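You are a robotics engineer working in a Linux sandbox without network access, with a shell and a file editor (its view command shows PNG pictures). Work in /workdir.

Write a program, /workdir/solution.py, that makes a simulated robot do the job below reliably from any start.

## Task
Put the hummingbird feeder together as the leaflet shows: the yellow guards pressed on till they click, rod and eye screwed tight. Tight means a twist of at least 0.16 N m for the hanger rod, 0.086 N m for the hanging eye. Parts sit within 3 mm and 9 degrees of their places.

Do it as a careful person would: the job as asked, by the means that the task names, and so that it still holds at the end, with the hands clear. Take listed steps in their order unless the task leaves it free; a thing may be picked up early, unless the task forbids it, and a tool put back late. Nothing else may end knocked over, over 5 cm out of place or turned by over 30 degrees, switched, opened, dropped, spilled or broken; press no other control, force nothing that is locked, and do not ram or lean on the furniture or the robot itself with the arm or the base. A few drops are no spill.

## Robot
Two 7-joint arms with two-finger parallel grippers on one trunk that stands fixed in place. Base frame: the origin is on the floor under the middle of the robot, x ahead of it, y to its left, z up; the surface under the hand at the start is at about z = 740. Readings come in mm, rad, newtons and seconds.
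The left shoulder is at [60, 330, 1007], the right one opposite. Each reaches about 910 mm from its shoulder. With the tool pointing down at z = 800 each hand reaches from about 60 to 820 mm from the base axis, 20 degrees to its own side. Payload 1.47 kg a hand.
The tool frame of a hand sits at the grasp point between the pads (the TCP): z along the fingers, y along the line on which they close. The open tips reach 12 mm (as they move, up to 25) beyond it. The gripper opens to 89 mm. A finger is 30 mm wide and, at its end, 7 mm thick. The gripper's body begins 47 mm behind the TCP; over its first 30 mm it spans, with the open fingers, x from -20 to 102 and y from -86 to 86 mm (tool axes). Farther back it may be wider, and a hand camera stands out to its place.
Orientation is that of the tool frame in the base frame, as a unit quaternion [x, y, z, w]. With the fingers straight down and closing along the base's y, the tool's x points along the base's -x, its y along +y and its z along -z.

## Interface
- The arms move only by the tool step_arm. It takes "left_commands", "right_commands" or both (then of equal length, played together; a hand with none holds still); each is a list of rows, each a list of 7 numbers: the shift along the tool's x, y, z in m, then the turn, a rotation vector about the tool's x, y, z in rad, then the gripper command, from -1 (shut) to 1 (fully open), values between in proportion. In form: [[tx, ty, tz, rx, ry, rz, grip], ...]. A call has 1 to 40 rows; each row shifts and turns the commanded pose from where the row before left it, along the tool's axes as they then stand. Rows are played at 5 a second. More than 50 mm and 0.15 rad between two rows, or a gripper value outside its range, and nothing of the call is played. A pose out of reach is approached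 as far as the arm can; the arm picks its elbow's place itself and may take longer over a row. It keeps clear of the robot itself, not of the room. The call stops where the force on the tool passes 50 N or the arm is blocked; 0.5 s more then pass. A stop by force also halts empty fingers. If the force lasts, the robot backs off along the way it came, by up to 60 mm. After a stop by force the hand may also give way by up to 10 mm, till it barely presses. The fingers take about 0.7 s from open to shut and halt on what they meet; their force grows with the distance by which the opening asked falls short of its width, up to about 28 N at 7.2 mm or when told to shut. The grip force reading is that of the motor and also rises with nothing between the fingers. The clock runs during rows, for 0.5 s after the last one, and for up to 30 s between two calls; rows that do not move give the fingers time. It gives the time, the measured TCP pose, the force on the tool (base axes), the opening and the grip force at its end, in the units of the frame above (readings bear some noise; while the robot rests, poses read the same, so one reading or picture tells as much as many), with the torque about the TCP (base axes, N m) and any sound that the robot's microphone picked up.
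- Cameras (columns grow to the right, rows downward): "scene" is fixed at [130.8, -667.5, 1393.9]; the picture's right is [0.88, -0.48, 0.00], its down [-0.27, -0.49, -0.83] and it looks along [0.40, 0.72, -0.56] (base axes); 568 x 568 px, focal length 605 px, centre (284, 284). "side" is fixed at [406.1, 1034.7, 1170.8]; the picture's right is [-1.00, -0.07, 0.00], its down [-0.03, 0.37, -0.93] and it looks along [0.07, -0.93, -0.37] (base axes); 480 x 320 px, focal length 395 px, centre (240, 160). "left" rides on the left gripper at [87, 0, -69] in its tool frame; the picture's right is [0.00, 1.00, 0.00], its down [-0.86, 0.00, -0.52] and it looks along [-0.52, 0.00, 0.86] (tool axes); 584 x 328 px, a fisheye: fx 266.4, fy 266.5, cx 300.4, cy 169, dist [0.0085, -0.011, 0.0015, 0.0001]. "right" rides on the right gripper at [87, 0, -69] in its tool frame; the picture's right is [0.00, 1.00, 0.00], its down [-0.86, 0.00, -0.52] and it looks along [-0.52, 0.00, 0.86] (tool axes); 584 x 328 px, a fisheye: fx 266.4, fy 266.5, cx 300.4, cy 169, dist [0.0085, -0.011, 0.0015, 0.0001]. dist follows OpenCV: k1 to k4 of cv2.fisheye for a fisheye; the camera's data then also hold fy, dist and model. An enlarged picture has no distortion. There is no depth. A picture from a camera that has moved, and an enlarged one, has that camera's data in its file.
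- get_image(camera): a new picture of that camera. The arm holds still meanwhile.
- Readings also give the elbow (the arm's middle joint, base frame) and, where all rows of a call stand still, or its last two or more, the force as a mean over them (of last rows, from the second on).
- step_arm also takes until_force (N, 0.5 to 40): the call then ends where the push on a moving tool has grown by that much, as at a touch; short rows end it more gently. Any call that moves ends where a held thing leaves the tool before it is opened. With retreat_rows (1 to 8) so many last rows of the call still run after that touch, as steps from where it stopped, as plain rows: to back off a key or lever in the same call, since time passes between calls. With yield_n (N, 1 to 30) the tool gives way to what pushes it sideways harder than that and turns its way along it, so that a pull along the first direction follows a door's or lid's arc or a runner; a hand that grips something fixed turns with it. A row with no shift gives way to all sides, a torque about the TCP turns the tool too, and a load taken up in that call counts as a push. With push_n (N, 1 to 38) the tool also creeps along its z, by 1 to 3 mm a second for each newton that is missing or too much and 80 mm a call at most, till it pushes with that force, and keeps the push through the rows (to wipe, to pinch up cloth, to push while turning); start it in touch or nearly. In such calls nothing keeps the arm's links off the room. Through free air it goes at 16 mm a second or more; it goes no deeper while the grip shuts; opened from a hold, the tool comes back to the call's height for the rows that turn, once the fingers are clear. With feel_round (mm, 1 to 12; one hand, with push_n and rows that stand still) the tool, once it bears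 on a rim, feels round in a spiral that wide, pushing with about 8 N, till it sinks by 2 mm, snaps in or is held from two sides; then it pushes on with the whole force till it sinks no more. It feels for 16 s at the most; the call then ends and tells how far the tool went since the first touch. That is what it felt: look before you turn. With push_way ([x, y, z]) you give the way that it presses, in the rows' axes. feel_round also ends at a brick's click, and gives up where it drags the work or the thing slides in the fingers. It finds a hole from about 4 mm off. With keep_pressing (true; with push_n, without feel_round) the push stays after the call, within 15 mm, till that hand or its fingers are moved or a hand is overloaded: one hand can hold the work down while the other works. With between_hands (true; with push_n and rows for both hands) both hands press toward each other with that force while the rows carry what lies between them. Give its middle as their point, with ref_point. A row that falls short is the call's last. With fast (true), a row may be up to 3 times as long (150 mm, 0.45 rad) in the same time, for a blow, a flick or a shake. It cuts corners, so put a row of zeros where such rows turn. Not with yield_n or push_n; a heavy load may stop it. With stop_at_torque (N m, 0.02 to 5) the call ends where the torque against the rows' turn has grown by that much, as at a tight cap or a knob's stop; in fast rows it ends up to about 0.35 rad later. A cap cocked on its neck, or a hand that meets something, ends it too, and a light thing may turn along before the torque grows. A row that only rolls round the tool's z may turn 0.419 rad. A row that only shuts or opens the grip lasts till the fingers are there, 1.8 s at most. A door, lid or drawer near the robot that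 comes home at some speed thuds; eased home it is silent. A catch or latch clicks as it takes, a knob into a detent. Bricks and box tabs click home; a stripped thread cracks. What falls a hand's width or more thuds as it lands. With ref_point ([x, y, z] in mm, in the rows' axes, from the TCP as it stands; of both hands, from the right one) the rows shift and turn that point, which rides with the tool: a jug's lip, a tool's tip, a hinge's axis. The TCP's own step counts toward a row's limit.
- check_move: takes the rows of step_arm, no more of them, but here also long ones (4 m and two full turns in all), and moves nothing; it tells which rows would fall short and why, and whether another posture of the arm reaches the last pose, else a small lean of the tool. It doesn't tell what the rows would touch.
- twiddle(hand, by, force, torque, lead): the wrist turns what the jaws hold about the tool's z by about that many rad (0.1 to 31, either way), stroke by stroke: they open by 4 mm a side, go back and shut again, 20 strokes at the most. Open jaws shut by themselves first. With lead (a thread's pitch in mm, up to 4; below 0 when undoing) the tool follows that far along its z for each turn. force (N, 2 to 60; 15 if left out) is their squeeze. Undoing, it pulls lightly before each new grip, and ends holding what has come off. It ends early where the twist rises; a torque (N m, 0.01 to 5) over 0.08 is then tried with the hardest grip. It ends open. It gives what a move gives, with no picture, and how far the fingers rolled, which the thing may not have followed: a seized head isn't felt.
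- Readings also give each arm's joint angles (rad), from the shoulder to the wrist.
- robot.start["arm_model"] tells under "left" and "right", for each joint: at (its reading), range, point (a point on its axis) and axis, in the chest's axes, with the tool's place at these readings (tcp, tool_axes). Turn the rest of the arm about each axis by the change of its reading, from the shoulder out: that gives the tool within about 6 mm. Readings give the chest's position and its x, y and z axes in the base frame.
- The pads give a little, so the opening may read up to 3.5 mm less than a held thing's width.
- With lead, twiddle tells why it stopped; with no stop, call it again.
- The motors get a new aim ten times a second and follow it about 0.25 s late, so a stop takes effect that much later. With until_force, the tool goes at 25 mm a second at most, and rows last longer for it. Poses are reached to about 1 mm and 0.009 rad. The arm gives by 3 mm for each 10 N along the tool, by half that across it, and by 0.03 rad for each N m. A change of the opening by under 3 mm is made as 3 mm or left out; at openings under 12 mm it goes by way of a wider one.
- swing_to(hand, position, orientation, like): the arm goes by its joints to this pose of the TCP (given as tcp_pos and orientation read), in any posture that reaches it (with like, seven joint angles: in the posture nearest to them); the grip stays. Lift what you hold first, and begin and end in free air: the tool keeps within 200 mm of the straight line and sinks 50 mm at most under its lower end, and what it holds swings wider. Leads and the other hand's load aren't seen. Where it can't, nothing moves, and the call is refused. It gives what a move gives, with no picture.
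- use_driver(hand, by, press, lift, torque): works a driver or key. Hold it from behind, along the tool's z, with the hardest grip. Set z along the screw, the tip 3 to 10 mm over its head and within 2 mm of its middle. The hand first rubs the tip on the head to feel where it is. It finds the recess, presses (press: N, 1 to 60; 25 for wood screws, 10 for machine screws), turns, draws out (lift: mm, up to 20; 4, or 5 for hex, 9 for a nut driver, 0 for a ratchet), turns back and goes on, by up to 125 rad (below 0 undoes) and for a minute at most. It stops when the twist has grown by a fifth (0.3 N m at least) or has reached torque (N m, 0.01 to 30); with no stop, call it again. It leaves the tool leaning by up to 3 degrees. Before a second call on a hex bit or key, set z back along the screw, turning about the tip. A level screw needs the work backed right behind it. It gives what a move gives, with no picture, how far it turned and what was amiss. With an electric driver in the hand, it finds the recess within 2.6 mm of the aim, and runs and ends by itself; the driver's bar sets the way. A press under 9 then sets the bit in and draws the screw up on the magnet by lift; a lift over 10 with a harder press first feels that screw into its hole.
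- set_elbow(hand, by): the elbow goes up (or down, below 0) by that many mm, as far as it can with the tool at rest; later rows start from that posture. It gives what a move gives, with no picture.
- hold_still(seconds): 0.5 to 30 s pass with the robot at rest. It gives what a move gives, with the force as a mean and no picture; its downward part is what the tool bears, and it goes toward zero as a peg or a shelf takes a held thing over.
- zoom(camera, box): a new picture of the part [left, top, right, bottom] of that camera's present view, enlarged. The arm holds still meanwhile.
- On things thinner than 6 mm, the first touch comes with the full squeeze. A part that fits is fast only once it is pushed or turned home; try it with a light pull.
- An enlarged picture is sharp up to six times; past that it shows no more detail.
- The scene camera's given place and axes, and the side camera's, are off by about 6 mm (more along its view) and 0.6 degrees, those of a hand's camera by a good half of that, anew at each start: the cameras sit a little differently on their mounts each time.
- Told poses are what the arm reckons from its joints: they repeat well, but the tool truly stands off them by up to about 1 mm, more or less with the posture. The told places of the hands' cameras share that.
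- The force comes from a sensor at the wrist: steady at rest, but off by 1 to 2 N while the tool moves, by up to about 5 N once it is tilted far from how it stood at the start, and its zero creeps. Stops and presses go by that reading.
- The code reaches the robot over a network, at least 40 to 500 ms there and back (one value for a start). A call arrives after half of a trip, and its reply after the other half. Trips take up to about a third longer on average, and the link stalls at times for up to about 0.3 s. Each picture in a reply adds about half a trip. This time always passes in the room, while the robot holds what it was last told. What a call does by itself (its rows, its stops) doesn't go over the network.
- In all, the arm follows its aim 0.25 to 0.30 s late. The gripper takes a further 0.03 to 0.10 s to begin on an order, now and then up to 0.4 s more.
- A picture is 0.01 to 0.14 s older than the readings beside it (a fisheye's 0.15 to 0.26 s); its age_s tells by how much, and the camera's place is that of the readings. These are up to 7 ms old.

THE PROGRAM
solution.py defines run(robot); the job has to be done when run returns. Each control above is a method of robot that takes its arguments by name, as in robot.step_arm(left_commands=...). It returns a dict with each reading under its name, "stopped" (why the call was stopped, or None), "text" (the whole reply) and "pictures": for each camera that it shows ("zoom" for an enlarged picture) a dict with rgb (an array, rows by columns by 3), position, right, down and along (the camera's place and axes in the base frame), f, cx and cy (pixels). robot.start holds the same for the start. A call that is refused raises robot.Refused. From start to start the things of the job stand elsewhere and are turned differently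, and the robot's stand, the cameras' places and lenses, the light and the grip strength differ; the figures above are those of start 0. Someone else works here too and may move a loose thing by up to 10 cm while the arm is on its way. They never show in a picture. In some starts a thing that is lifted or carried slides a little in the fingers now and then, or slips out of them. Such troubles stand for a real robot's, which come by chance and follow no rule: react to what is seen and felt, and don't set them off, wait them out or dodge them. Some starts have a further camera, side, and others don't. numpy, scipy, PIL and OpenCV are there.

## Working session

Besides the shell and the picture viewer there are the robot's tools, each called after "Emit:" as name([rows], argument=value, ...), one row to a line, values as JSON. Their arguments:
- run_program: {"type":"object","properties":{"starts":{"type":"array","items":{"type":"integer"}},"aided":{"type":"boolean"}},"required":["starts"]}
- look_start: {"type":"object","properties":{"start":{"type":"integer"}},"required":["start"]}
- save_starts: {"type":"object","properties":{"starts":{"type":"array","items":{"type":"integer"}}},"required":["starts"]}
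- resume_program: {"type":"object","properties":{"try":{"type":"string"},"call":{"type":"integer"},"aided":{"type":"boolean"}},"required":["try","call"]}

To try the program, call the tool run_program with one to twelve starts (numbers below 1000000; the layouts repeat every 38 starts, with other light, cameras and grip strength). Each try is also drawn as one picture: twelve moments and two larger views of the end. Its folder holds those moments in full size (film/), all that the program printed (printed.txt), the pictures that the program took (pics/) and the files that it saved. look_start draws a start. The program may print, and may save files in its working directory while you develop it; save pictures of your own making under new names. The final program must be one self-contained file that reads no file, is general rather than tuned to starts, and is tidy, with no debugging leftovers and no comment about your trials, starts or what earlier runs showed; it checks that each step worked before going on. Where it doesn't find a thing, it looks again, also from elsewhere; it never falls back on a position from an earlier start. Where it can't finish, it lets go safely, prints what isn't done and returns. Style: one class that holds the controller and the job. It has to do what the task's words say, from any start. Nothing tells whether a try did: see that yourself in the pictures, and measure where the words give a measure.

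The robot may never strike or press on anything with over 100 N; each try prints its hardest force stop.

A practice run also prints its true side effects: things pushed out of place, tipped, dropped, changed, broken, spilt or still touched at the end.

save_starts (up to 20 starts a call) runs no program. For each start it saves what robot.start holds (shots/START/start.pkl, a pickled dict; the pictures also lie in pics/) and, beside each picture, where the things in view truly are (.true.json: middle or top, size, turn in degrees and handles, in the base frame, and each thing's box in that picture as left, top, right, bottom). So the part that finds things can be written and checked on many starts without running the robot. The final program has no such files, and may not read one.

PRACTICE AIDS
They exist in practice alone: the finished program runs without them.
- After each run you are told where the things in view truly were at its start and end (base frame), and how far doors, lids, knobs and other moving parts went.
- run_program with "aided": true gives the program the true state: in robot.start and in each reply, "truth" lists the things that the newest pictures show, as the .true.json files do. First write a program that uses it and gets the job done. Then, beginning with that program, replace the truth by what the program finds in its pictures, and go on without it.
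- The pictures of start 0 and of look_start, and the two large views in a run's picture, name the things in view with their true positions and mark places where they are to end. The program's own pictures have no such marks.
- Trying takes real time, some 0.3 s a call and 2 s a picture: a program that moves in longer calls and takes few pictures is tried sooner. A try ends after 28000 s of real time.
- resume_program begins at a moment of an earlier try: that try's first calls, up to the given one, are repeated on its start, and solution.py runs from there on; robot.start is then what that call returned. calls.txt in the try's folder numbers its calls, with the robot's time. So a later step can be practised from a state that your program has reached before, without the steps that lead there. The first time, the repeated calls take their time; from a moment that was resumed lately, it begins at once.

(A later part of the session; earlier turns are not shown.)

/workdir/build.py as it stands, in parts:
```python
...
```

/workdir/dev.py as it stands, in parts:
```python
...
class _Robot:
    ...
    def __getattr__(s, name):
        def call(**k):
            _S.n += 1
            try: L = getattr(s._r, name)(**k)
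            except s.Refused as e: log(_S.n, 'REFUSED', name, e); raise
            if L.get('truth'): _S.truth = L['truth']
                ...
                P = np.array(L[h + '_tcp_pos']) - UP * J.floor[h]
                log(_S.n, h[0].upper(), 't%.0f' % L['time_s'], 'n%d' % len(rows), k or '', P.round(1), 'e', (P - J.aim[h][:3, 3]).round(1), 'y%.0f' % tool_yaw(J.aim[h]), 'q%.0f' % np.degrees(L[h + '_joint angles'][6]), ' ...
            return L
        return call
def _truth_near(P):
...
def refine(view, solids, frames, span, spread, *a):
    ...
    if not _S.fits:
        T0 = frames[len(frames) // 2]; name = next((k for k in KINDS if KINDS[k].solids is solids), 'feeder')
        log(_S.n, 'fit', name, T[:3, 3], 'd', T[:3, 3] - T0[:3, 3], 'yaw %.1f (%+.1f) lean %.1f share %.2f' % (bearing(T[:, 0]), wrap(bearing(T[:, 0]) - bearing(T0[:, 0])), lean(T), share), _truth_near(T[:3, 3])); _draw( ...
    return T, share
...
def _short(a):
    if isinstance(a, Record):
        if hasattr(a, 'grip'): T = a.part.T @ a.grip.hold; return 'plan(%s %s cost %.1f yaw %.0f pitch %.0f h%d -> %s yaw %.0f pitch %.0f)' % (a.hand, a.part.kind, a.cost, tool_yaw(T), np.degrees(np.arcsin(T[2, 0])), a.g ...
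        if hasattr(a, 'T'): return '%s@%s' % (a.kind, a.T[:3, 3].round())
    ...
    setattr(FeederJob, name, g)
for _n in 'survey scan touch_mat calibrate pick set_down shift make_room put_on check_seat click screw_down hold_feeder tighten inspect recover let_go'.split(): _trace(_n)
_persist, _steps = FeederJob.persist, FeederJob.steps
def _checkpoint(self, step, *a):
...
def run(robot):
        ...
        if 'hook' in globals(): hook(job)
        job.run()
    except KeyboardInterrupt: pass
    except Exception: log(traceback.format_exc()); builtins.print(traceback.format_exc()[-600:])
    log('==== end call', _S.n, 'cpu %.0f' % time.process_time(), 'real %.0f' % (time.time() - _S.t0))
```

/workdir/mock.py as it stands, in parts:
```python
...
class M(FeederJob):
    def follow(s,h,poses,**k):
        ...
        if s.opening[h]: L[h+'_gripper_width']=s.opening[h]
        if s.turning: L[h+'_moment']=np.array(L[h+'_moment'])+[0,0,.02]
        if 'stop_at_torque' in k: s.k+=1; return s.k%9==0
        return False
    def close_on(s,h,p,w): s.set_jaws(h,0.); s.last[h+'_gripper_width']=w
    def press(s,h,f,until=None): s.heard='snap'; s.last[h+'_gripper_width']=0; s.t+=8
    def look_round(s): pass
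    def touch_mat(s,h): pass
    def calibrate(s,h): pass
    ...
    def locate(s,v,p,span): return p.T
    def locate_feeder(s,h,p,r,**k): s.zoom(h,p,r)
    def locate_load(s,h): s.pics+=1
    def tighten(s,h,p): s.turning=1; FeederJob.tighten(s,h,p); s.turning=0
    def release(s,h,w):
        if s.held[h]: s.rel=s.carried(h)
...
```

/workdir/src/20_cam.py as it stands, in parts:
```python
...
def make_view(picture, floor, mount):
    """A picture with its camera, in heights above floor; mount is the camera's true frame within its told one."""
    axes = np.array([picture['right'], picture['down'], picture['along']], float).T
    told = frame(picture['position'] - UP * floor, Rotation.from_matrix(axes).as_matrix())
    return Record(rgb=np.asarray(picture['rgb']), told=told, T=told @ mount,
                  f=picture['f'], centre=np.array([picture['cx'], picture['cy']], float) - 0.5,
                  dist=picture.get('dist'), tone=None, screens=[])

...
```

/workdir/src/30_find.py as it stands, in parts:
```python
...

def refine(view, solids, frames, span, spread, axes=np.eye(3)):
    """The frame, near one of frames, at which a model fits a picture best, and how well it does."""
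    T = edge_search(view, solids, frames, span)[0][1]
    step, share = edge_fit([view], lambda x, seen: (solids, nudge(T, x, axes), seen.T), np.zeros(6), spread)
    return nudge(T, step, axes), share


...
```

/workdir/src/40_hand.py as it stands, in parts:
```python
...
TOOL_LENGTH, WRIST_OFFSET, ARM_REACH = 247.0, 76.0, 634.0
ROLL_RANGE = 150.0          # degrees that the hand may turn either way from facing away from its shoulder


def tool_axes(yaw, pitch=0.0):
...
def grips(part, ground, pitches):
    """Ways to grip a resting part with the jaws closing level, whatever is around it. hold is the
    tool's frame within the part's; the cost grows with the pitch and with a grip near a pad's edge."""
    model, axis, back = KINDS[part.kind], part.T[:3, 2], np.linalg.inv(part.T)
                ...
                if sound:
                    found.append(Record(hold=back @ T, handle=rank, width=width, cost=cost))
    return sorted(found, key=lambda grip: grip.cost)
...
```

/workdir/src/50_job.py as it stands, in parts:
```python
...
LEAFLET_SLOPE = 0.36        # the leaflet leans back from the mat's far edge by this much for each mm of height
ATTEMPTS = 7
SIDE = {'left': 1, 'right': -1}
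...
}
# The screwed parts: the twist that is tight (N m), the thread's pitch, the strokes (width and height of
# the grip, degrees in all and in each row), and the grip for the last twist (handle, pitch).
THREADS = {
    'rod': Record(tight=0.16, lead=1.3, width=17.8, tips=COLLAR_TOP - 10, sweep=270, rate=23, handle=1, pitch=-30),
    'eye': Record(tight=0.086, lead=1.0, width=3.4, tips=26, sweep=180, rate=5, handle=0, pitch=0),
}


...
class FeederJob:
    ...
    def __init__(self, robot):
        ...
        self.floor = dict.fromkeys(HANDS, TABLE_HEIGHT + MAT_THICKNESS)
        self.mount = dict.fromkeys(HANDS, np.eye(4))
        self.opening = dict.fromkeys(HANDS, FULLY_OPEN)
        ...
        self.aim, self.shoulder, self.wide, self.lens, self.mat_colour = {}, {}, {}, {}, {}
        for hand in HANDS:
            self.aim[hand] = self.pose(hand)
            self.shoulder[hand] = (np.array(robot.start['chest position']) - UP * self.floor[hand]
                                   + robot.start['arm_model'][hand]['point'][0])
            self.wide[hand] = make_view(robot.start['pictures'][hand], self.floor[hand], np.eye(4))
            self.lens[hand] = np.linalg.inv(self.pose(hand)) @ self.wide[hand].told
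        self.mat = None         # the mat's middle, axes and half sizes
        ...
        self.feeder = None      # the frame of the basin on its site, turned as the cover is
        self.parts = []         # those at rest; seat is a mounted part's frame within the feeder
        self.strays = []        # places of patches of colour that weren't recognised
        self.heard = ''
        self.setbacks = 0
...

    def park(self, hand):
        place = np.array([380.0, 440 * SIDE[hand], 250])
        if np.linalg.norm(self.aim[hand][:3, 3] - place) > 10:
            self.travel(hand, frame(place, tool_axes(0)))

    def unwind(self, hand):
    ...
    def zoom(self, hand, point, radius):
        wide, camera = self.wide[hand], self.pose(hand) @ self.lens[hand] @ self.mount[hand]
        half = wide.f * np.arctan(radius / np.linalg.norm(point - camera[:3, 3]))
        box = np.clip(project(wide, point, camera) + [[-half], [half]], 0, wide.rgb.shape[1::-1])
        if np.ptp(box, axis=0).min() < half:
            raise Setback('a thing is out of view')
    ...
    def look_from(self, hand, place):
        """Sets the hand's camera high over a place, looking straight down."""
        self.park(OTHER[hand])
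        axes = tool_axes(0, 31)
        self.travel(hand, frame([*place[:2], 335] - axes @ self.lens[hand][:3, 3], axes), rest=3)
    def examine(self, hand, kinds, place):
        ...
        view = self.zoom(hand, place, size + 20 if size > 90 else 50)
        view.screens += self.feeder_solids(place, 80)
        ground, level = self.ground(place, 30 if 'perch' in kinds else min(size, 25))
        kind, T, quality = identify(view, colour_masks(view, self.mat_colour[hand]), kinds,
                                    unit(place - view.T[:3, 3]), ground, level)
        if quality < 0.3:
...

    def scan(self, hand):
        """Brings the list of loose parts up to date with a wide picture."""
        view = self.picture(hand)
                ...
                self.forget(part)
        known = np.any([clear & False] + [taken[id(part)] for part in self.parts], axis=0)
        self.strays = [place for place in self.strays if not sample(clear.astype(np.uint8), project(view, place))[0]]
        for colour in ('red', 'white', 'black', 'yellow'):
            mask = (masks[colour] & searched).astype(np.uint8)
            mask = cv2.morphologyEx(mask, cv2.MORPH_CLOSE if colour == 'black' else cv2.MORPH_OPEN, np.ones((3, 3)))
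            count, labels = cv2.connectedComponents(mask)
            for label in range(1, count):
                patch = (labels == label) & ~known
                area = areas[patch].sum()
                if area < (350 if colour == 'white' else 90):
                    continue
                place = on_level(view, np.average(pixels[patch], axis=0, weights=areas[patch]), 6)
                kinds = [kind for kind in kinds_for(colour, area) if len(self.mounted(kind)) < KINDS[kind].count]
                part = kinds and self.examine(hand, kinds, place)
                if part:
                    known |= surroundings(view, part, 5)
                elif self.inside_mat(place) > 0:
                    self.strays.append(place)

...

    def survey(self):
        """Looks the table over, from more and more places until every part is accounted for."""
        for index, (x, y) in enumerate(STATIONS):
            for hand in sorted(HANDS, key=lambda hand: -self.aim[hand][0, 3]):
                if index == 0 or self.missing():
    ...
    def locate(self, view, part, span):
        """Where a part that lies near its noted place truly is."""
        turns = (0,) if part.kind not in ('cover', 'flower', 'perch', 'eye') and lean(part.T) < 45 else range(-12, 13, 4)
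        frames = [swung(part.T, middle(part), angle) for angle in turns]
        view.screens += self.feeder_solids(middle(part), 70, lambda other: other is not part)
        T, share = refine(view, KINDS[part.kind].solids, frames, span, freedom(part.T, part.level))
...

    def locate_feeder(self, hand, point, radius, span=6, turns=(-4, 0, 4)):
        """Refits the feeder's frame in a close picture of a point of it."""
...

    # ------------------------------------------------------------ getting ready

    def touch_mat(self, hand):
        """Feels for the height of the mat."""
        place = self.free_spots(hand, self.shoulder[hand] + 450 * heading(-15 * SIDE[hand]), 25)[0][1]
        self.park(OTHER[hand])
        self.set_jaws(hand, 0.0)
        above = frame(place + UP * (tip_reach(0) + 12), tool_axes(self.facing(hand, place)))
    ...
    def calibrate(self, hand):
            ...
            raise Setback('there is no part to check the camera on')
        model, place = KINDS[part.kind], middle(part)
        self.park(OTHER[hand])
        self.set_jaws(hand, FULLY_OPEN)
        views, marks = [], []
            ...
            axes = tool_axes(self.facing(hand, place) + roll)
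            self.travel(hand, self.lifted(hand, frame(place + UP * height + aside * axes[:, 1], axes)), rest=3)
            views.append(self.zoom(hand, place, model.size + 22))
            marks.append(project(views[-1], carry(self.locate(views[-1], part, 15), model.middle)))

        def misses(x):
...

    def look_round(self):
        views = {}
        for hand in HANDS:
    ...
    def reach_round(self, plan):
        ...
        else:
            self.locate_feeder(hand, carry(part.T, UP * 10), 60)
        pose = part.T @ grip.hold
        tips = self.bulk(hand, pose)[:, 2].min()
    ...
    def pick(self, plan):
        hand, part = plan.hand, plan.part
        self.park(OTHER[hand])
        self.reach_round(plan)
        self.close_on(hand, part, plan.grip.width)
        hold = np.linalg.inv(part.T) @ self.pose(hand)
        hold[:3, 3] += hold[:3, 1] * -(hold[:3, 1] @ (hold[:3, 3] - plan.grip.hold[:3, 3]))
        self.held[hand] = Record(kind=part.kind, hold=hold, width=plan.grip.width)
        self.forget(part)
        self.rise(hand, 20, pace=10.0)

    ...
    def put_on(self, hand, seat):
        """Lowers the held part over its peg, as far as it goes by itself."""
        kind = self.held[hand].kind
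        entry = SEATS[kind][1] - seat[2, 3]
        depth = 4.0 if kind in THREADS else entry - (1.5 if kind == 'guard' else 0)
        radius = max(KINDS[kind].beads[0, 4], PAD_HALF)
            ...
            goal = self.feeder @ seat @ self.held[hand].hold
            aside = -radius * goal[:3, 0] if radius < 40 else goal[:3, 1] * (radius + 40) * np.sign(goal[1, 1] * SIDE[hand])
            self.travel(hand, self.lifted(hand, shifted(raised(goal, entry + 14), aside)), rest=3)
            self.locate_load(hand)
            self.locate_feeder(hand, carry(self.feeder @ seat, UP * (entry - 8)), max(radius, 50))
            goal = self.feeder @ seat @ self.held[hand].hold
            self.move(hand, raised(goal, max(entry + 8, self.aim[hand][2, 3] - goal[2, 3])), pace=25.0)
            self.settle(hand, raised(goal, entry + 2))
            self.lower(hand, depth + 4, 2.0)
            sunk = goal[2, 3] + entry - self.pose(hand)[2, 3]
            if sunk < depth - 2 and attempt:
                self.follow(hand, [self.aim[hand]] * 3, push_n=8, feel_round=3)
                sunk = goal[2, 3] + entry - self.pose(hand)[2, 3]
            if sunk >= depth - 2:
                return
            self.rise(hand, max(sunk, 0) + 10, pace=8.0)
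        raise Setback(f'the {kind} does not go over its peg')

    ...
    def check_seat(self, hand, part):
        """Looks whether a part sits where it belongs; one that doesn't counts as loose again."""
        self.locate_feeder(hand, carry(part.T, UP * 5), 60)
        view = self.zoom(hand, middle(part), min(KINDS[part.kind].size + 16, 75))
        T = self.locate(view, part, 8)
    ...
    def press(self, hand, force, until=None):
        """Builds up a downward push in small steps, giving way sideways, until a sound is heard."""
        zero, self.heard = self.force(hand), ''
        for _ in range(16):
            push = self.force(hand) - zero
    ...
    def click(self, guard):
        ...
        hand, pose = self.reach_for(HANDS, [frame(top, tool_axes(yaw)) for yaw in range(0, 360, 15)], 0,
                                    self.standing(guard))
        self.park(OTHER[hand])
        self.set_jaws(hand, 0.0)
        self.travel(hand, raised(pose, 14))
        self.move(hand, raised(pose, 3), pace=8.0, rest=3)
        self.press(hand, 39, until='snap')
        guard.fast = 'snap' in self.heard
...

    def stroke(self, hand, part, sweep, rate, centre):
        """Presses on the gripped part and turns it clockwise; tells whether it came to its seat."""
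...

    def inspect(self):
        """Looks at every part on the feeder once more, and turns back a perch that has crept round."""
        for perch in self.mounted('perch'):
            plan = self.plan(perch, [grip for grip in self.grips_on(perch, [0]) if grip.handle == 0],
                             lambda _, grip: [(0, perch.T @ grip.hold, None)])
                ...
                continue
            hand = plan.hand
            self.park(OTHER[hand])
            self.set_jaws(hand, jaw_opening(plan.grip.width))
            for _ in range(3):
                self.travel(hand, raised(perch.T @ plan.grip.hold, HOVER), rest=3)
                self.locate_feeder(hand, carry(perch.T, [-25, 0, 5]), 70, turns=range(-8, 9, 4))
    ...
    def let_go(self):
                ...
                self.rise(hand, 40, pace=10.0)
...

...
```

```bash
cd /workdir && cp -r src src_ctx4 && python3 - <<'E'
from ed import sub
# ---- unsure camera
sub('20_cam.py',
'''    """A picture with its camera, in heights above floor; mount is the camera's true frame within its told one."""''',
'''    """A picture with its camera, in heights above floor. mount is the camera's true frame within its
    told one, or None while that isn't known."""''',
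'''told=told, T=told @ mount,
''','''told=told, T=told if mount is None else told @ mount,
''',
'''dist=picture.get('dist'), tone=None, screens=[])''','''dist=picture.get('dist'), rough=mount is None, tone=None, screens=[])''')
sub('30_find.py',
'''def refine(view, solids, frames, span, spread, axes=np.eye(3)):
    """The frame, near one of frames, at which a model fits a picture best, and how well it does."""
    T = edge_search(view, solids, frames, span)[0][1]
    step, share = edge_fit([view], lambda x, seen: (solids, nudge(T, x, axes), seen.T), np.zeros(6), spread)
    return nudge(T, step, axes), share
''','''def refine(view, solids, frames, span, spread, axes=np.eye(3), normal=UP):
    """The frame, near one of frames, at which a model fits a picture best, and how well it does. It is
    sought within span across normal; spread is how far it may then be off, along and about axes."""
    T = edge_search(view, solids, frames, span, normal=normal)[0][1]
    height, eye = T[2, 3], view.T[:3, 3]
    if view.rough:      # the camera may stand nearer or farther than told
        depths = [shifted(T, unit(T[:3, 3] - eye) * depth) for depth in range(-16, 17, 4)]
        T, spread = edge_search(view, solids, depths, 3)[0][1], (3, 3, 3, *spread[3:])
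    step, share = edge_fit([view], lambda x, seen: (solids, nudge(T, x, axes), seen.T), np.zeros(6), spread)
    T = nudge(T, step, axes)
    if view.rough:
        T = shifted(T, (T[:3, 3] - eye) * (height - T[2, 3]) / (T[2, 3] - eye[2]))
    return T, share
''')
sub('40_hand.py',
'''ROLL_RANGE = 150.0          # degrees that the hand may turn either way from facing away from its shoulder
''','''ROLL_RANGE = 150.0          # degrees that the hand may turn either way from facing away from its shoulder
EASY_POSTURE = [0.0, 0.2, 0.0, 1.5, 0.0, 1.3, 0.0]      # joint angles with the elbow up
''',
'''    tool's frame within the part's; the cost grows with the pitch and with a grip near a pad's edge."""''',
'''    tool's frame within the part's, and pinch the point of its axis between the pads; the cost grows
    with the pitch and with a grip near a pad's edge."""''',
'''                    found.append(Record(hold=back @ T, handle=rank, width=width, cost=cost))''',
'''                    found.append(Record(hold=back @ T, pinch=carry(back, line[held].mean(axis=0)), handle=rank,
                                        width=width, cost=cost))''')
sub('50_job.py',
'ATTEMPTS = 7','ATTEMPTS = 6',
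'''# The screwed parts: the twist that is tight (N m), the thread's pitch, the strokes (width and height of
# the grip, degrees in all and in each row), and the grip for the last twist (handle, pitch).
THREADS = {
    'rod': Record(tight=0.16, lead=1.3, width=17.8, tips=COLLAR_TOP - 10, sweep=270, rate=23, handle=1, pitch=-30),
    'eye': Record(tight=0.086, lead=1.0, width=3.4, tips=26, sweep=180, rate=5, handle=0, pitch=0),
}
''','''# The screwed parts: the twist that is tight (N m), the thread's pitch, and the strokes that turn them
# (how many at most, the width and height of the grip, degrees in each row).
THREADS = {
    'rod': Record(tight=0.16, lead=1.3, strokes=11, width=17.8, tips=COLLAR_TOP - 10, rate=23),
    'eye': Record(tight=0.086, lead=1.0, strokes=12, width=3.4, tips=26, rate=12),
}
SEATED_TWIST = 0.06         # N m; a part that takes this much has come to its seat
STROKE_START, STROKE_END = 135.0, -125.0        # the hand's roll, in degrees
LAST_TURN = 40.0            # degrees that one grip may turn to make a part tight
''',
"self.mount = dict.fromkeys(HANDS, np.eye(4))","self.mount = dict.fromkeys(HANDS)",
"self.floor[hand], np.eye(4))\n            self.lens","self.floor[hand], None)\n            self.lens",
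'''    def park(self, hand):
        place = np.array([380.0, 440 * SIDE[hand], 250])
        if np.linalg.norm(self.aim[hand][:3, 3] - place) > 10:
            self.travel(hand, frame(place, tool_axes(0)))
''','''    def cramp(self, hand):
        """How far the upper arm has turned out of its easy posture, in rad."""
        return np.abs(np.take(self.last[f'{hand}_joint angles'], [0, 2])).max()

    def park(self, hand):
        """Takes a hand out of the way, and its arm back to an easy posture."""
        T = frame([380, 440 * SIDE[hand], 250], tool_axes(0))
        if np.linalg.norm(self.aim[hand][:3, 3] - T[:3, 3]) > 10:
            self.travel(hand, T)
        if self.cramp(hand) > 0.9:
            self.last = self.robot.swing_to(hand=hand, position=(T[:3, 3] + UP * self.floor[hand]).tolist(),
                                            orientation=Rotation.from_matrix(T[:3, :3]).as_quat().tolist(),
                                            like=EASY_POSTURE)
            self.aim[hand] = self.pose(hand)

    def take_over(self, hand):
        """Gets a hand ready to work alone."""
        self.park(OTHER[hand])
        if self.cramp(hand) > 1.6:
            self.park(hand)
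''',
'''        wide, camera = self.wide[hand], self.pose(hand) @ self.lens[hand] @ self.mount[hand]
''','''        wide, camera = self.wide[hand], self.pose(hand) @ self.lens[hand]
        if self.mount[hand] is not None:
            camera = camera @ self.mount[hand]
''',
'''        self.park(OTHER[hand])
        axes = tool_axes(0, 31)''','''        self.take_over(hand)
        axes = tool_axes(0, 31)''',
# dropped on the cover
'''        known = np.any([clear & False] + [taken[id(part)] for part in self.parts], axis=0)
''','''        known = np.any([clear & False] + [taken[id(part)] for part in self.parts], axis=0)
        bare = self.bare_cover(view)
''',
'''            count, labels = cv2.connectedComponents(mask)
            for label in range(1, count):
                patch = (labels == label) & ~known
''','''            count, labels = cv2.connectedComponents(mask)
            for label in range(1, count):
                lost = colour != 'red' and colour in [KINDS[kind].colour for kind in self.missing()]
                patch = (labels == label) & (~known | (bare & lost))
''',
'''                place = on_level(view, np.average(pixels[patch], axis=0, weights=areas[patch]), 6)
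''','''                pixel = np.average(pixels[patch], axis=0, weights=areas[patch])
                on_cover = self.ground(on_level(view, pixel, COVER_TOP + 6), 0)[0] > 0
                place = on_level(view, pixel, 6 + COVER_TOP * on_cover)
''',
'''                    known |= surroundings(view, part, 5)
''','''                    known |= surroundings(view, part, 5)
                    bare &= ~surroundings(view, part, 5)
''',
'''    def scan(self, hand):
''','''    def bare_cover(self, view):
        """The pixels in which the mounted cover should show with nothing on it."""
        bare = paint(view, [carry(cover.T, KINDS['cover'].skins[0]) for cover in self.mounted('cover')])
        for part in self.parts:
            if part.kind == 'basin':
                bare &= ~paint(view, [carry(part.T, KINDS['basin'].hulls[1])], 4)
            elif part.kind != 'cover':
                bare &= ~surroundings(view, part, 3)
        return bare

    def scan(self, hand):
''',
'''    def survey(self):
        """Looks the table over, from more and more places until every part is accounted for."""
        for index, (x, y) in enumerate(STATIONS):
''','''    def survey(self, stations=STATIONS):
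        """Looks the table over, from more and more places until every part is accounted for."""
        for index, (x, y) in enumerate(stations):
''',
'''        turns = (0,) if part.kind not in ('cover', 'flower', 'perch', 'eye') and lean(part.T) < 45 else range(-12, 13, 4)
        frames = [swung(part.T, middle(part), angle) for angle in turns]
''','''        all_round = part.kind not in ('cover', 'flower', 'perch', 'eye') and lean(part.T) < 45
        frames = [swung(part.T, middle(part), angle) for angle in ((0,) if all_round else range(-12, 13, 4))]
''')
s=open('src/50_job.py').read()
a=s.index("    def locate_feeder("); b=s.index("    # ------------------------------------------------------------ getting ready")
s=s[:a]+'''    def locate_feeder(self, hand, point, radius, span=6, swing=4):
        """Refits the feeder's frame in a picture of a point of it. It may have moved by span and turned
        by swing degrees; with no swing, only its round middle is matched."""
        slack = ('eye',) if swing > 12 else ('flower', 'perch', 'eye')
        view = self.zoom(hand, point, radius)
        view.screens += view.load + self.feeder_solids(point, 2 * radius, lambda part: part.kind in slack)
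        solids = self.feeder_solids(point, 1.3 * radius, lambda part: part.kind not in slack)
        if not swing or not self.mounted('cover'):
            solids = [solid for solid in solids if solid.form == 'lathe' and apart(solid.T[:, 3], self.feeder[:, 3]) < 1]
            swing = 0
        frames = [swung(self.feeder, point, angle) for angle in range(-swing, swing + 1, 4)]
        T, share = refine(view, placed(solids, np.linalg.inv(self.feeder)), frames, span,
                          (2, 2, 1e-3, 1e-5, 1e-5, 0.05 if swing else 1e-5))
        if share < 0.35:
            raise Setback('the feeder is not where it was')
        self.set_feeder(T)

    def look_at_feeder(self, hand, span):
        """Finds the feeder anew from high up, however it has turned."""
        self.look_from(hand, self.feeder[:3, 3] + [-70, 60 * SIDE[hand], 0])
        self.locate_feeder(hand, carry(self.feeder, UP * RIM), 110 + span, span, swing=44)

    def locate_load(self, hand, lifted):
        """Refits how the held part sits in the fingers. Before it is lifted, its height is sure; after
        that it can only have slid down and tipped between the pads."""
        load, T, axes = self.held[hand], self.carried(hand), self.pose(hand)[:3, :3]
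        model, pinch = KINDS[load.kind], frame(load.pinch)
        view = self.zoom(hand, carry(T, UP * min(model.middle[2], 25)), min(model.size + 10, 60))
        solids = placed(model.solids, np.linalg.inv(pinch))
        if lifted:
            frames = [nudge(T @ pinch, np.radians([0, 0, 0, 0, angle, 0]), axes) for angle in range(-12, 13, 3)]
            T, share = refine(view, solids, frames, 9, (0.05, 0.5, 3, 0.005, 0.04, 0.02), axes, axes[:, 0])
        else:
            T, share = refine(view, solids, [T @ pinch], 5, (2, 1, 0.02, 0.003, 0.003, 0.03), axes)
        if share < 0.35:
            raise Setback(f'the {load.kind} sits badly in the fingers')
        load.hold = pinch @ np.linalg.inv(T) @ self.pose(hand)

'''+s[b:]
a=s.index("    def stroke("); b=s.index("    def inspect(")
s=s[:a]+'''    def wind(self, hand, part, sweep, rate, centre):
        """Presses on the gripped part and turns it clockwise; tells whether the twist rose on the way."""
        start, lead = raised(self.aim[hand], -3.5), THREADS[part.kind].lead
        self.follow(hand, [raised(start, 1.5), start])
        angles = np.linspace(0, sweep, max(1, int(np.ceil(sweep / rate))) + 1)[1:]
        rose = self.follow(hand, [raised(swung(start, centre, -angle), -lead * angle / 360) for angle in angles],
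                           stop_at_torque=SEATED_TWIST)
        self.note_turn(hand, part)
        if not rose:
            self.follow(hand, [raised(self.aim[hand], 3.0)])
        return rose

    def note_turn(self, hand, part):
        """Notes that a screwed part is turned as the hand that grips it."""
        part.T = frame(part.T[:3, 3], turn('z', tool_yaw(self.pose(hand))))
        part.seat = np.linalg.inv(self.feeder) @ part.T

    def grip_from_above(self, hand, part):
        """Grips a part on its thread, with the tool along its axis and as much turn to go as may be."""
        thread, facing = THREADS[part.kind], self.facing(hand, part.T[:3, 3])
        self.set_jaws(hand, 38.0)
        for extra in (0, 60, 120):      # the eye's ring may have turned unseen
            ring = (STROKE_START + facing - bearing(part.T[:, 0]) - extra) % 180
            roll = STROKE_START - (ring if part.kind == 'eye' else 0)
            pose = frame(carry(part.T, UP * (thread.tips + tip_reach(thread.width))), tool_axes(facing + roll))
            if apart(self.aim[hand][:3, 3], pose[:3, 3]) > 10:
                self.travel(hand, raised(pose, HOVER))
            start, back = self.aim[hand], roll - self.roll(hand, self.aim[hand])
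            self.follow(hand, [rolled(start, angle) for angle in np.linspace(0, back, 2 + int(abs(back) / 23))[1:]])
            self.move(hand, pose, pace=15.0, rest=3)
            self.locate_feeder(hand, carry(part.T, UP * (20 if part.kind == 'rod' else -10)), 60, span=9, swing=0)
            self.settle(hand, frame([*part.T[:2, 3], pose[2, 3]], pose[:3, :3]))
            self.set_jaws(hand, 0.0)
            if max(1, thread.width - 3.5) < self.width(hand) < thread.width + 3:
                return
            self.set_jaws(hand, 38.0)
        raise Setback(f'the fingers did not close on the {part.kind}')

    def screw_down(self, hand, part):
        """Turns a part down its thread, stroke by stroke, until the twist rises twice running."""
        thread = THREADS[part.kind]
        for _ in range(thread.strokes):
            self.grip_from_above(hand, part)
            sweep = self.roll(hand, self.aim[hand]) - STROKE_END
            if (self.wind(hand, part, sweep, thread.rate, self.aim[hand][:3, 3])
                    and self.wind(hand, part, 20, 4, self.aim[hand][:3, 3])):
                break
        self.set_jaws(hand, 38.0)

    def twist_felt(self, hand, part, step=0.0):
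        """Turns the hand clockwise about a part by step degrees, and reads the twist about its axis."""
        self.follow(hand, [swung(self.aim[hand], part.T[:3, 3], -step)] * 3)
        arm = (self.pose(hand)[:3, 3] - part.T[:3, 3]) / 1000
        return (self.last[f'{hand}_moment'] + np.cross(arm, self.force(hand)))[2]

    def twist_tight(self, hand, part, zero):
        """Turns the gripped part on in small steps until it is well tight, and lets go of it. zero is
        what twist_felt gave for the free hand; it drifts with the pose, so it is read again at the end."""
        tight, twists, turned = THREADS[part.kind].tight, [0.0, 0.0], 0.0
        while min(twists[-2:]) < 1.5 * tight and twists[-1] < 1.8 * tight and turned < LAST_TURN:
            step = np.clip(30 * (1.5 * tight - twists[-1]), 1.0, 5.0)
            twists.append(self.twist_felt(hand, part, step) - zero)
            turned += step
        self.note_turn(hand, part)
        self.aim[hand] = raised(self.aim[hand], self.pose(hand)[2, 3] - self.aim[hand][2, 3])
        self.follow(hand, [self.aim[hand]] * 2)
        self.set_jaws(hand, 38.0)
        part.fast = np.mean(sorted(twists)[-2:]) + zero - self.twist_felt(hand, part) > 1.3 * tight

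    def holding_poses(self, hand):
        """Poses in which a hand presses on the cover between two flowers, leaning out to its own side."""
        for way, skew in itertools.product(bearing(self.feeder[:, 0]) + np.arange(45, 360, 90), (0, -20, 20)):
            if abs(wrap(way + skew - 90 * SIDE[hand])) < 60:
                corner = self.feeder[:3, 3] + 54 * heading(way) + UP * (COVER_TOP + 2)
                axes = tool_axes(way + skew, -30)
                yield abs(skew) / 20, frame(corner - axes @ [PAD_HALF, 0, tip_reach(0)], axes)

    def plan_tightening(self, rod):
        """A plan for one hand to grip the rod's nut from aside; rest is where the other holds the feeder."""
        def ends(_, grip):
            return [(0, swung(rod.T @ grip.hold, rod.T[:3, 3], -LAST_TURN), None)]

        plans, choices = [], [grip for grip in self.grips_on(rod, [-30]) if grip.handle == 1]
        for hand in HANDS:
            handy = [grip for grip in choices
                     if abs(wrap(tool_yaw(rod.T @ grip.hold) - 90 * SIDE[hand] - LAST_TURN / 2)) < 50]
            for extra, rest in self.holding_poses(OTHER[hand]):
                extra += self.pose_cost(OTHER[hand], rest, 0, self.standing())
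                plan = extra < np.inf and self.plan(rod, handy, ends, [hand],
                                                    np.vstack([self.standing(rod), hand_columns(rest, 0)]))
                if plan:
                    plans.append(Record(**{**vars(plan), 'cost': plan.cost + extra, 'rest': rest}))
        if not plans:
            raise Setback('there is no room to tighten the rod')
        return min(plans, key=lambda plan: plan.cost)

    def tighten_rod(self, hand, rod):
        """Twists the rod tight by its nut, while the other hand keeps the feeder from turning."""
        self.rise(hand, HOVER)
        self.look_at_feeder(hand, 20)
        plan = self.plan_tightening(rod)
        hand, holder = plan.hand, OTHER[plan.hand]
        self.take_over(hand)
        self.reach_round(plan)
        start = self.aim[hand]
        self.set_jaws(holder, 0.0)
        self.travel(holder, raised(plan.rest, HOVER))
        self.move(holder, raised(plan.rest, 2), pace=15.0)
        self.press(holder, 15)
        for _ in range(3):
            self.move(hand, start)
            zero = self.twist_felt(hand, rod)
            self.close_on(hand, rod, plan.grip.width)
            self.twist_tight(hand, rod, zero)
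            if rod.fast:
                break
        self.move(holder, raised(plan.rest, 3), raised(plan.rest, HOVER), pace=15.0)
        self.park(holder)
        self.rise(hand, HOVER + 40)

    def tighten_eye(self, hand, eye):
        """Twists the eye tight by its ring, pressing so that the feeder doesn't turn along."""
        for force in (12, 17, 22):
            self.grip_from_above(hand, eye)
            self.press(hand, force)
            self.twist_tight(hand, eye, self.twist_felt(hand, eye))
            if eye.fast:
                break
        self.rise(hand, HOVER)

    def screw_on(self, kind):
        if self.mounted(kind):
            hand, part = self.nearer_hand(), self.mounted(kind)[0]
            self.take_over(hand)
        else:
            hand, part, _ = self.bring(kind)
            self.wind(hand, part, self.roll(hand, self.aim[hand]) - STROKE_END, 8, part.T[:3, 3])
        self.screw_down(hand, part)
        (self.tighten_rod if kind == 'rod' else self.tighten_eye)(hand, part)
        if not part.fast:
            raise Setback(f'the {kind} did not get tight')

    def nearer_hand(self):
        return 'left' if self.feeder[1, 3] + 40 * (self.jitter() - self.jitter()) > 0 else 'right'

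'''+s[b:]
open('src/50_job.py','w').write(s)
sub('50_job.py',
'''        model, place = KINDS[part.kind], middle(part)
        self.park(OTHER[hand])
''','''        model, place = KINDS[part.kind], part.T[:3, 3]
        self.take_over(hand)
''',
'''            self.travel(hand, self.lifted(hand, frame(place + UP * height + aside * axes[:, 1], axes)), rest=3)
            views.append(self.zoom(hand, place, model.size + 22))
            marks.append(project(views[-1], carry(self.locate(views[-1], part, 15), model.middle)))
''','''            self.travel(hand, self.lifted(hand, frame(middle(part) + UP * height + aside * axes[:, 1], axes)), rest=3)
            views.append(self.zoom(hand, middle(part), model.size + 26))
            marks.append(project(views[-1], self.locate(views[-1], part, 20)[:3, 3]))
''',
'''    def look_round(self):
''','''    def look_round(self, stations):
''',
'''        self.parts = []
        self.survey()
''','''        self.parts = []
        self.survey(stations)
''',
'''        place = self.free_spots(hand, self.shoulder[hand] + 450 * heading(-15 * SIDE[hand]), 25)[0][1]
        self.park(OTHER[hand])
''','''        place = self.free_spots(hand, self.shoulder[hand] + 450 * heading(-15 * SIDE[hand]), 25)[0][1]
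        self.take_over(hand)
''',
'''            self.locate_feeder(hand, carry(part.T, UP * 10), 60)
        pose''','''            self.locate_feeder(hand, carry(part.T, UP * 10), 60, swing=0)
        pose''',
'''        hand, part = plan.hand, plan.part
        self.park(OTHER[hand])
        self.reach_round(plan)
''','''        hand, part = plan.hand, plan.part
        self.take_over(hand)
        self.reach_round(plan)
''',
'''        self.held[hand] = Record(kind=part.kind, hold=hold, width=plan.grip.width)
        self.forget(part)
''','''        self.held[hand] = Record(kind=part.kind, hold=hold, pinch=plan.grip.pinch, width=plan.grip.width)
        self.forget(part)
        if plan.seat is not None:
            self.locate_load(hand, lifted=False)
''',
'''        kind = self.held[hand].kind
        entry = SEATS[kind][1] - seat[2, 3]
''','''        def sunk():
            return goal[2, 3] + entry - self.pose(hand)[2, 3]

        kind = self.held[hand].kind
        entry = SEATS[kind][1] - seat[2, 3]
''',
'''            aside = -radius * goal[:3, 0] if radius < 40 else goal[:3, 1] * (radius + 40) * np.sign(goal[1, 1] * SIDE[hand])
            self.travel(hand, self.lifted(hand, shifted(raised(goal, entry + 14), aside)), rest=3)
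            self.locate_load(hand)
            self.locate_feeder(hand, carry(self.feeder @ seat, UP * (entry - 8)), max(radius, 50))
            goal = self.feeder @ seat @ self.held[hand].hold
            self.move(hand, raised(goal, max(entry + 8, self.aim[hand][2, 3] - goal[2, 3])), pace=25.0)
            self.settle(hand, raised(goal, entry + 2))
            self.lower(hand, depth + 4, 2.0)
            sunk = goal[2, 3] + entry - self.pose(hand)[2, 3]
            if sunk < depth - 2 and attempt:
                self.follow(hand, [self.aim[hand]] * 3, push_n=8, feel_round=3)
                sunk = goal[2, 3] + entry - self.pose(hand)[2, 3]
            if sunk >= depth - 2:
                return
            self.rise(hand, max(sunk, 0) + 10, pace=8.0)
''','''            outward = goal[:3, 1] * np.sign(goal[1, 1] * SIDE[hand])
            aside = -radius * goal[:3, 0] if radius < 40 else (radius + 40) * outward
            self.travel(hand, self.lifted(hand, shifted(raised(goal, entry + 14), aside)), rest=3)
            self.locate_load(hand, lifted=True)
            self.locate_feeder(hand, carry(self.feeder @ seat, UP * (entry - 8)), max(radius, 50),
                               swing=0 if kind in ('rod', 'moat', 'eye') else 4)
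            goal = self.feeder @ seat @ self.held[hand].hold
            self.move(hand, raised(goal, max(entry + 8, self.aim[hand][2, 3] - goal[2, 3])), pace=25.0)
            self.settle(hand, raised(goal, entry + 5))
            self.lower(hand, depth + 7, 2.0)
            if 2.5 < sunk() < depth - 2:
                self.lower(hand, depth + 2 - sunk(), 2.0, force=8.0)
            if sunk() < depth - 2 and attempt:
                self.follow(hand, [self.aim[hand]] * 3, push_n=8, feel_round=4)
            if sunk() >= depth - 2:
                return
            self.rise(hand, max(sunk(), 0) + 10, pace=8.0)
''',
'''        self.locate_feeder(hand, carry(part.T, UP * 5), 60)
''','''        self.locate_feeder(hand, carry(part.T, UP * 5), 60, swing=0 if part.kind == 'moat' else 4)
''',
'''                                    self.standing(guard))
        self.park(OTHER[hand])
''','''                                    self.standing(guard))
        self.take_over(hand)
''',
'''        zero, self.heard = self.force(hand), ''
''','''        self.follow(hand, [self.aim[hand]] * 2)
        zero, self.heard = self.force(hand), ''
''',
'''        self.move(hand, raised(pose, 3), pace=8.0, rest=3)
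        self.press(hand, 39''','''        self.move(hand, raised(pose, 3), pace=8.0)
        self.press(hand, 39''',
'''        for perch in self.mounted('perch'):
            plan =''','''        self.look_at_feeder(self.nearer_hand(), 20)
        for perch in self.mounted('perch'):
            plan =''',
'''            hand = plan.hand
            self.park(OTHER[hand])
            self.set_jaws(hand, jaw''','''            hand = plan.hand
            self.take_over(hand)
            self.set_jaws(hand, jaw''',
'''70, turns=range(-8, 9, 4))''','''70)''',
'''            if self.mat is not None and self.aim[hand][2, 3] < 245:
                self.rise(hand, 40, pace=10.0)
''','''            if self.mat is not None and self.aim[hand][2, 3] < 245:
                self.follow(hand, self.between(hand, self.aim[hand], raised(self.aim[hand], 40), 10.0))
''',
'''                grip = Record(hold=load.hold, width=load.width, cost=0)
                plan = self.plan_shift(part, [grip], [hand])
                self.set_down(plan)
''','''                plan = self.plan_shift(part, [Record(hold=load.hold, width=load.width, cost=0)], [hand])
                if plan is None:
                    raise Setback(f'there is nowhere to set the {load.kind} down')
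                self.set_down(plan)
''',
'''            hand = 'left' if self.feeder[1, 3] > 0 else 'right'
            self.set_jaws(hand, FULLY_OPEN)
            self.look_from(hand, self.feeder[:3, 3] + [-70, 60 * SIDE[hand], 0])
            self.locate_feeder(hand, carry(self.feeder, UP * RIM), 200, span=110, turns=range(-42, 43, 6))
''','''            self.look_at_feeder(self.nearer_hand(), 110)
''',
'''        yield 'looking round', self.look_round
''','''        yield 'looking round', self.look_round, STATIONS[:1]
''',
"yield 'looking round again', self.look_round\n","yield 'looking round again', self.look_round, STATIONS\n",
'''            for hand in HANDS:
                self.unwind(hand)
            while''','''            for hand in HANDS:
                self.unwind(hand)
            while''')
E
grep -n "park(OTHER" src/50_job.py
```

```text
207:        self.park(OTHER[hand])
```

```bash
cd /workdir && python3 - <<'E'
from ed import sub
sub('50_job.py',
'''        """Grips a part on its thread, with the tool along its axis and as much turn to go as may be."""
''','''        """Grips a part on its thread, with the tool along its axis and as much turn to go as may be.
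        Gives the twist that was read just before the fingers closed."""
''',
'''            self.set_jaws(hand, 0.0)
            if max(1, thread.width - 3.5) < self.width(hand) < thread.width + 3:
                return
''','''            zero = self.twist_felt(hand, part)
            self.set_jaws(hand, 0.0)
            if max(1, thread.width - 3.5) < self.width(hand) < thread.width + 3:
                return zero
''',
'''    def twist_felt(self, hand, part, step=0.0):
        """Turns the hand clockwise about a part by step degrees, and reads the twist about its axis."""
        self.follow(hand, [swung(self.aim[hand], part.T[:3, 3], -step)] * 3)
''','''    def twist_felt(self, hand, part):
        """The twist on the hand about a part's axis, with the sensor's offset still in it."""
''',
'''            twists.append(self.twist_felt(hand, part, step) - zero)
''','''            self.follow(hand, [swung(self.aim[hand], part.T[:3, 3], -step)] * 3)
            twists.append(self.twist_felt(hand, part) - zero)
''',
'''        self.aim[hand] = raised(self.aim[hand], self.pose(hand)[2, 3] - self.aim[hand][2, 3])
        self.follow(hand, [self.aim[hand]] * 2)
        self.set_jaws(hand, 38.0)
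''','''        self.follow(hand, [raised(self.aim[hand], self.pose(hand)[2, 3] - self.aim[hand][2, 3])])
        self.set_jaws(hand, 38.0)
        self.follow(hand, [self.aim[hand]] * 2)
''',
'''            self.move(hand, start)
            zero''','''            self.move(hand, start, rest=2)
            zero''',
'''            self.grip_from_above(hand, eye)
            self.press(hand, force)
            self.twist_tight(hand, eye, self.twist_felt(hand, eye))
''','''            zero = self.grip_from_above(hand, eye)
            self.press(hand, force)
            self.twist_tight(hand, eye, zero)
''',
'''            for label in range(1, count):
                lost = colour != 'red' and colour in [KINDS[kind].colour for kind in self.missing()]
''','''            lost = colour != 'red' and colour in [KINDS[kind].colour for kind in self.missing()]
            for label in range(1, count):
''',
'''        view.screens += self.feeder_solids(place, 80)
        ground, level = self.ground(place, 30 if 'perch' in kinds else min(size, 25))
''','''        ground, level = self.ground(place, 30 if 'perch' in kinds else min(size, 25))
        view.screens += [solid for solid in self.feeder_solids(place, 80) if skin(solid)[:, 2].max() > ground + 1]
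''',
'''            solids = [solid for solid in solids if solid.form == 'lathe' and apart(solid.T[:, 3], self.feeder[:, 3]) < 1]
            swing = 0
''','''            swing, axis = 0, self.feeder[:3, 3]
            solids = [solid for solid in solids if solid.form == 'lathe' and apart(solid.T[:3, 3], axis) < 1]
''')
sub('dev.py',
"a.grip.handle,","getattr(a.grip, 'handle', -1),",
"""'q%.0f' % np.degrees(L[h + '_joint angles'][6]),""","""'q%.0f/%.0f/%.0f' % tuple(np.degrees(np.take(L[h + '_joint angles'], [0, 2, 6]))), 'r%.0f' % (time.time() - _S.t0),""",
"""            _S.n += 1
""","""            _S.n += 1
            if time.time() - _S.t0 > globals().get('LIMIT', 6500): log('REAL TIME ABORT'); builtins.print('abort'); raise KeyboardInterrupt
""",
"""            return L
""","""            if name == 'swing_to': log(_S.n, 'swing', k['hand'], L[k['hand'] + '_joint angles'], L['stopped'])
            return L
""",
"screw_down hold_feeder tighten inspect","screw_down tighten_rod tighten_eye twist_tight look_at_feeder inspect",
"name = next((k for k in KINDS if KINDS[k].solids is solids), 'feeder')","name = next((k for k in KINDS if KINDS[k].solids is solids), 'load' if a else 'feeder')",
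"""'yaw %.1f (%+.1f) lean %.1f share %.2f' % (bearing(T[:, 0]), wrap(bearing(T[:, 0]) - bearing(T0[:, 0])), lean(T), share), _truth_near(T[:3, 3]))""","""'yaw %.1f (%+.1f) lean %.1f share %.2f' % (bearing(T[:, 0]), wrap(bearing(T[:, 0]) - bearing(T0[:, 0])), lean(T), share), _truth_near(T[:3, 3] * [1, 1, 1]))""",
"""_persist, _steps =""","""_twist = FeederJob.twist_felt
def _tw(self, hand, part):
    v = _twist(self, hand, part); log('      twist %.3f' % v); return v
FeederJob.twist_felt = _tw
_persist, _steps =""",
"""        job.run()
""","""        job.run()
        if 'after' in globals(): after(job)
""")
sub('mock.py',
"""        if s.turning: L[h+'_moment']=np.array(L[h+'_moment'])+[0,0,.02]
        if 'stop_at_torque' in k: s.k+=1; return s.k%9==0
""","""        if s.turning: L[h+'_moment']=np.array(L[h+'_moment'])+[0,0,.02] if not s.opening[h] else np.zeros(3)
        if 'stop_at_torque' in k: s.k+=1; return s.k%10 in (0,9)
""",
"""    def look_round(s): pass
""","""    def look_round(s,st): pass
    def cramp(s,h): return 0
    def grip_from_above(s,h,p): s.thr=THREADS[p.kind].width; z=FeederJob.grip_from_above(s,h,p); s.thr=0; return z
    def width(s,h): return getattr(s,'thr',0) if getattr(s,'thr',0) and not s.opening[h] else FeederJob.width(s,h)
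""",
"def locate_feeder(s,h,p,r,**k)","def locate_feeder(s,h,p,r,*a,**k)",
"def locate_load(s,h):","def locate_load(s,h,lifted):",
"    def tighten(s,h,p): s.turning=1; FeederJob.tighten(s,h,p); s.turning=0\n",
"""    def twist_tight(s,h,p,z): s.turning=1; FeederJob.twist_tight(s,h,p,z); s.turning=0
    def plan_tightening(s,rod):
        F=s.feeder; cs=[]
        for a in range(0,90,10):
            s.set_feeder(swung(F,F[:3,3],a))
            try: cs.append(FeederJob.plan_tightening(s,rod).cost)
            except Setback: cs.append(99)
        s.set_feeder(F); s.note.append('tight%.0f'%max(cs)); return FeederJob.plan_tightening(s,rod)
""")
E
python3 build.py && cat lib.py | head -20 && (python3 mock.py 0 1 5 6 > /tmp/m1.txt & python3 mock.py 23 32 9 20 > /tmp/m2.txt; wait; cat /tmp/m1.txt /tmp/m2.txt)
```

```text
import glob,pickle
for f in sorted(glob.glob('/workdir/src/*.py')): exec(compile(open(f).read(),f,'exec'))
def draw(view,solids,T,gap=.8,col=(0,255,255),im=None,scale=1):
    if im is None: im=cv2.resize(view.rgb[:,:,::-1].copy(),None,fx=scale,fy=scale,interpolation=cv2.INTER_CUBIC)
    back=np.linalg.inv(T)
    p,t=visible_edges(solids,carry(back,view.T[:3,3]),gap,placed(view.screens,back))
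    for u in project(view,carry(T,p)):
        u=(u+.5)*scale-.5
        if np.all(np.abs(u)<5000): cv2.circle(im,(int(round(u[0]*16)),int(round(u[1]*16))),14,col,-1,cv2.LINE_AA,4)
    return im
from mont import mont
import json,os,re
def run_views(run):
    """call number -> loader of the view (with final mounts), for a run folder"""
    d='/workdir/runs/'+run; st=pickle.load(open(sorted(glob.glob(d+'/state*.pkl'))[-1],'rb'))[1]
    calls=[int(l.split()[0]) for l in open(d+'/calls.txt') if l.split()[-1] in('zoom','get_image')]
    files=sorted((f for f in glob.glob(d+'/pics/*.json') if not os.path.basename(f).startswith('000') and '.true' not in f),key=lambda f:int(os.path.basename(f).split('_')[0]))
    hands={};h=None
    for l in open(d+'/log.txt'):
        m=re.match(r' *(\d+) ([LR]) t',l)
The feeder is put together.
0 mat [ 402. -371.] [828. 512.] site [552.  -1.] t870 n459 p132 cpu15 reach662 leaf9 flower(0>0 c5) basin(0>0 c2) flower(15>15 c10) guard(15>15 c8) guard(15>15 c8) tight11 eye(-15>57 c20) 
The feeder is put together.
1 mat [ 396. -406.] [833. 467.] site [476. 104.] t910 n468 p134 cpu18 reach630 leaf18 moat(0>0 c6) basin(0>0 c2) flower(30>30 c13) guard(-15>-15 c8) guard(54>-15 c15) perch(0>0 c4) tight13 eye(54>-18 c16) 
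The feeder is put together.
5 mat [ 404. -557.] [828. 310.] site [504.  53.] t867 n445 p128 cpu14 reach626 leaf9 basin(15>15 c5) guard(54>-15 c15) tight11 moat(15>15 c8) eye(54>-18 c16) 
The feeder is put together.
6 mat [ 348. -356.] [773. 526.] site [548.   4.] t866 n453 p130 cpu12 reach624 leaf10 flower(0>0 c6) eye(42>-30 c17) basin(0>0 c2) guard(15>15 c9) perch(-0>-0 c6) tight11 
The feeder is put together.
23 mat [ 450. -422.] [871. 462.] site [530. -42.] t945 n494 p138 cpu17 reach647 leaf4 perch(0>0 c5) guard(0>0 c6) guard(0>0 c5) basin(15>15 c5) flower(-0>9 c10) flower(30>30 c15) flower(42>42 c17) perch(0>0 c6) tight11 eye(42>-30 c17) 
The feeder is put together.
32 mat [ 447. -405.] [879. 472.] site [557.   5.] t867 n453 p130 cpu13 reach625 leaf10 flower(0>0 c6) guard(0>0 c5) basin(15>15 c4) flower(30>30 c14) tight11 eye(-30>42 c17) 
The feeder is put together.
9 mat [ 299. -506.] [728. 363.] site [539.  -6.] t828 n433 p126 cpu11 reach595 leaf10 basin(0>0 c2) perch(0>0 c6) tight11 eye(54>-18 c16) 
The feeder is put together.
20 mat [ 347. -513.] [781. 368.] site [550. -11.] t806 n421 p124 cpu7 reach628 leaf20 flower(0>-12 c8) tight11 eye(-30>42 c16) 
```

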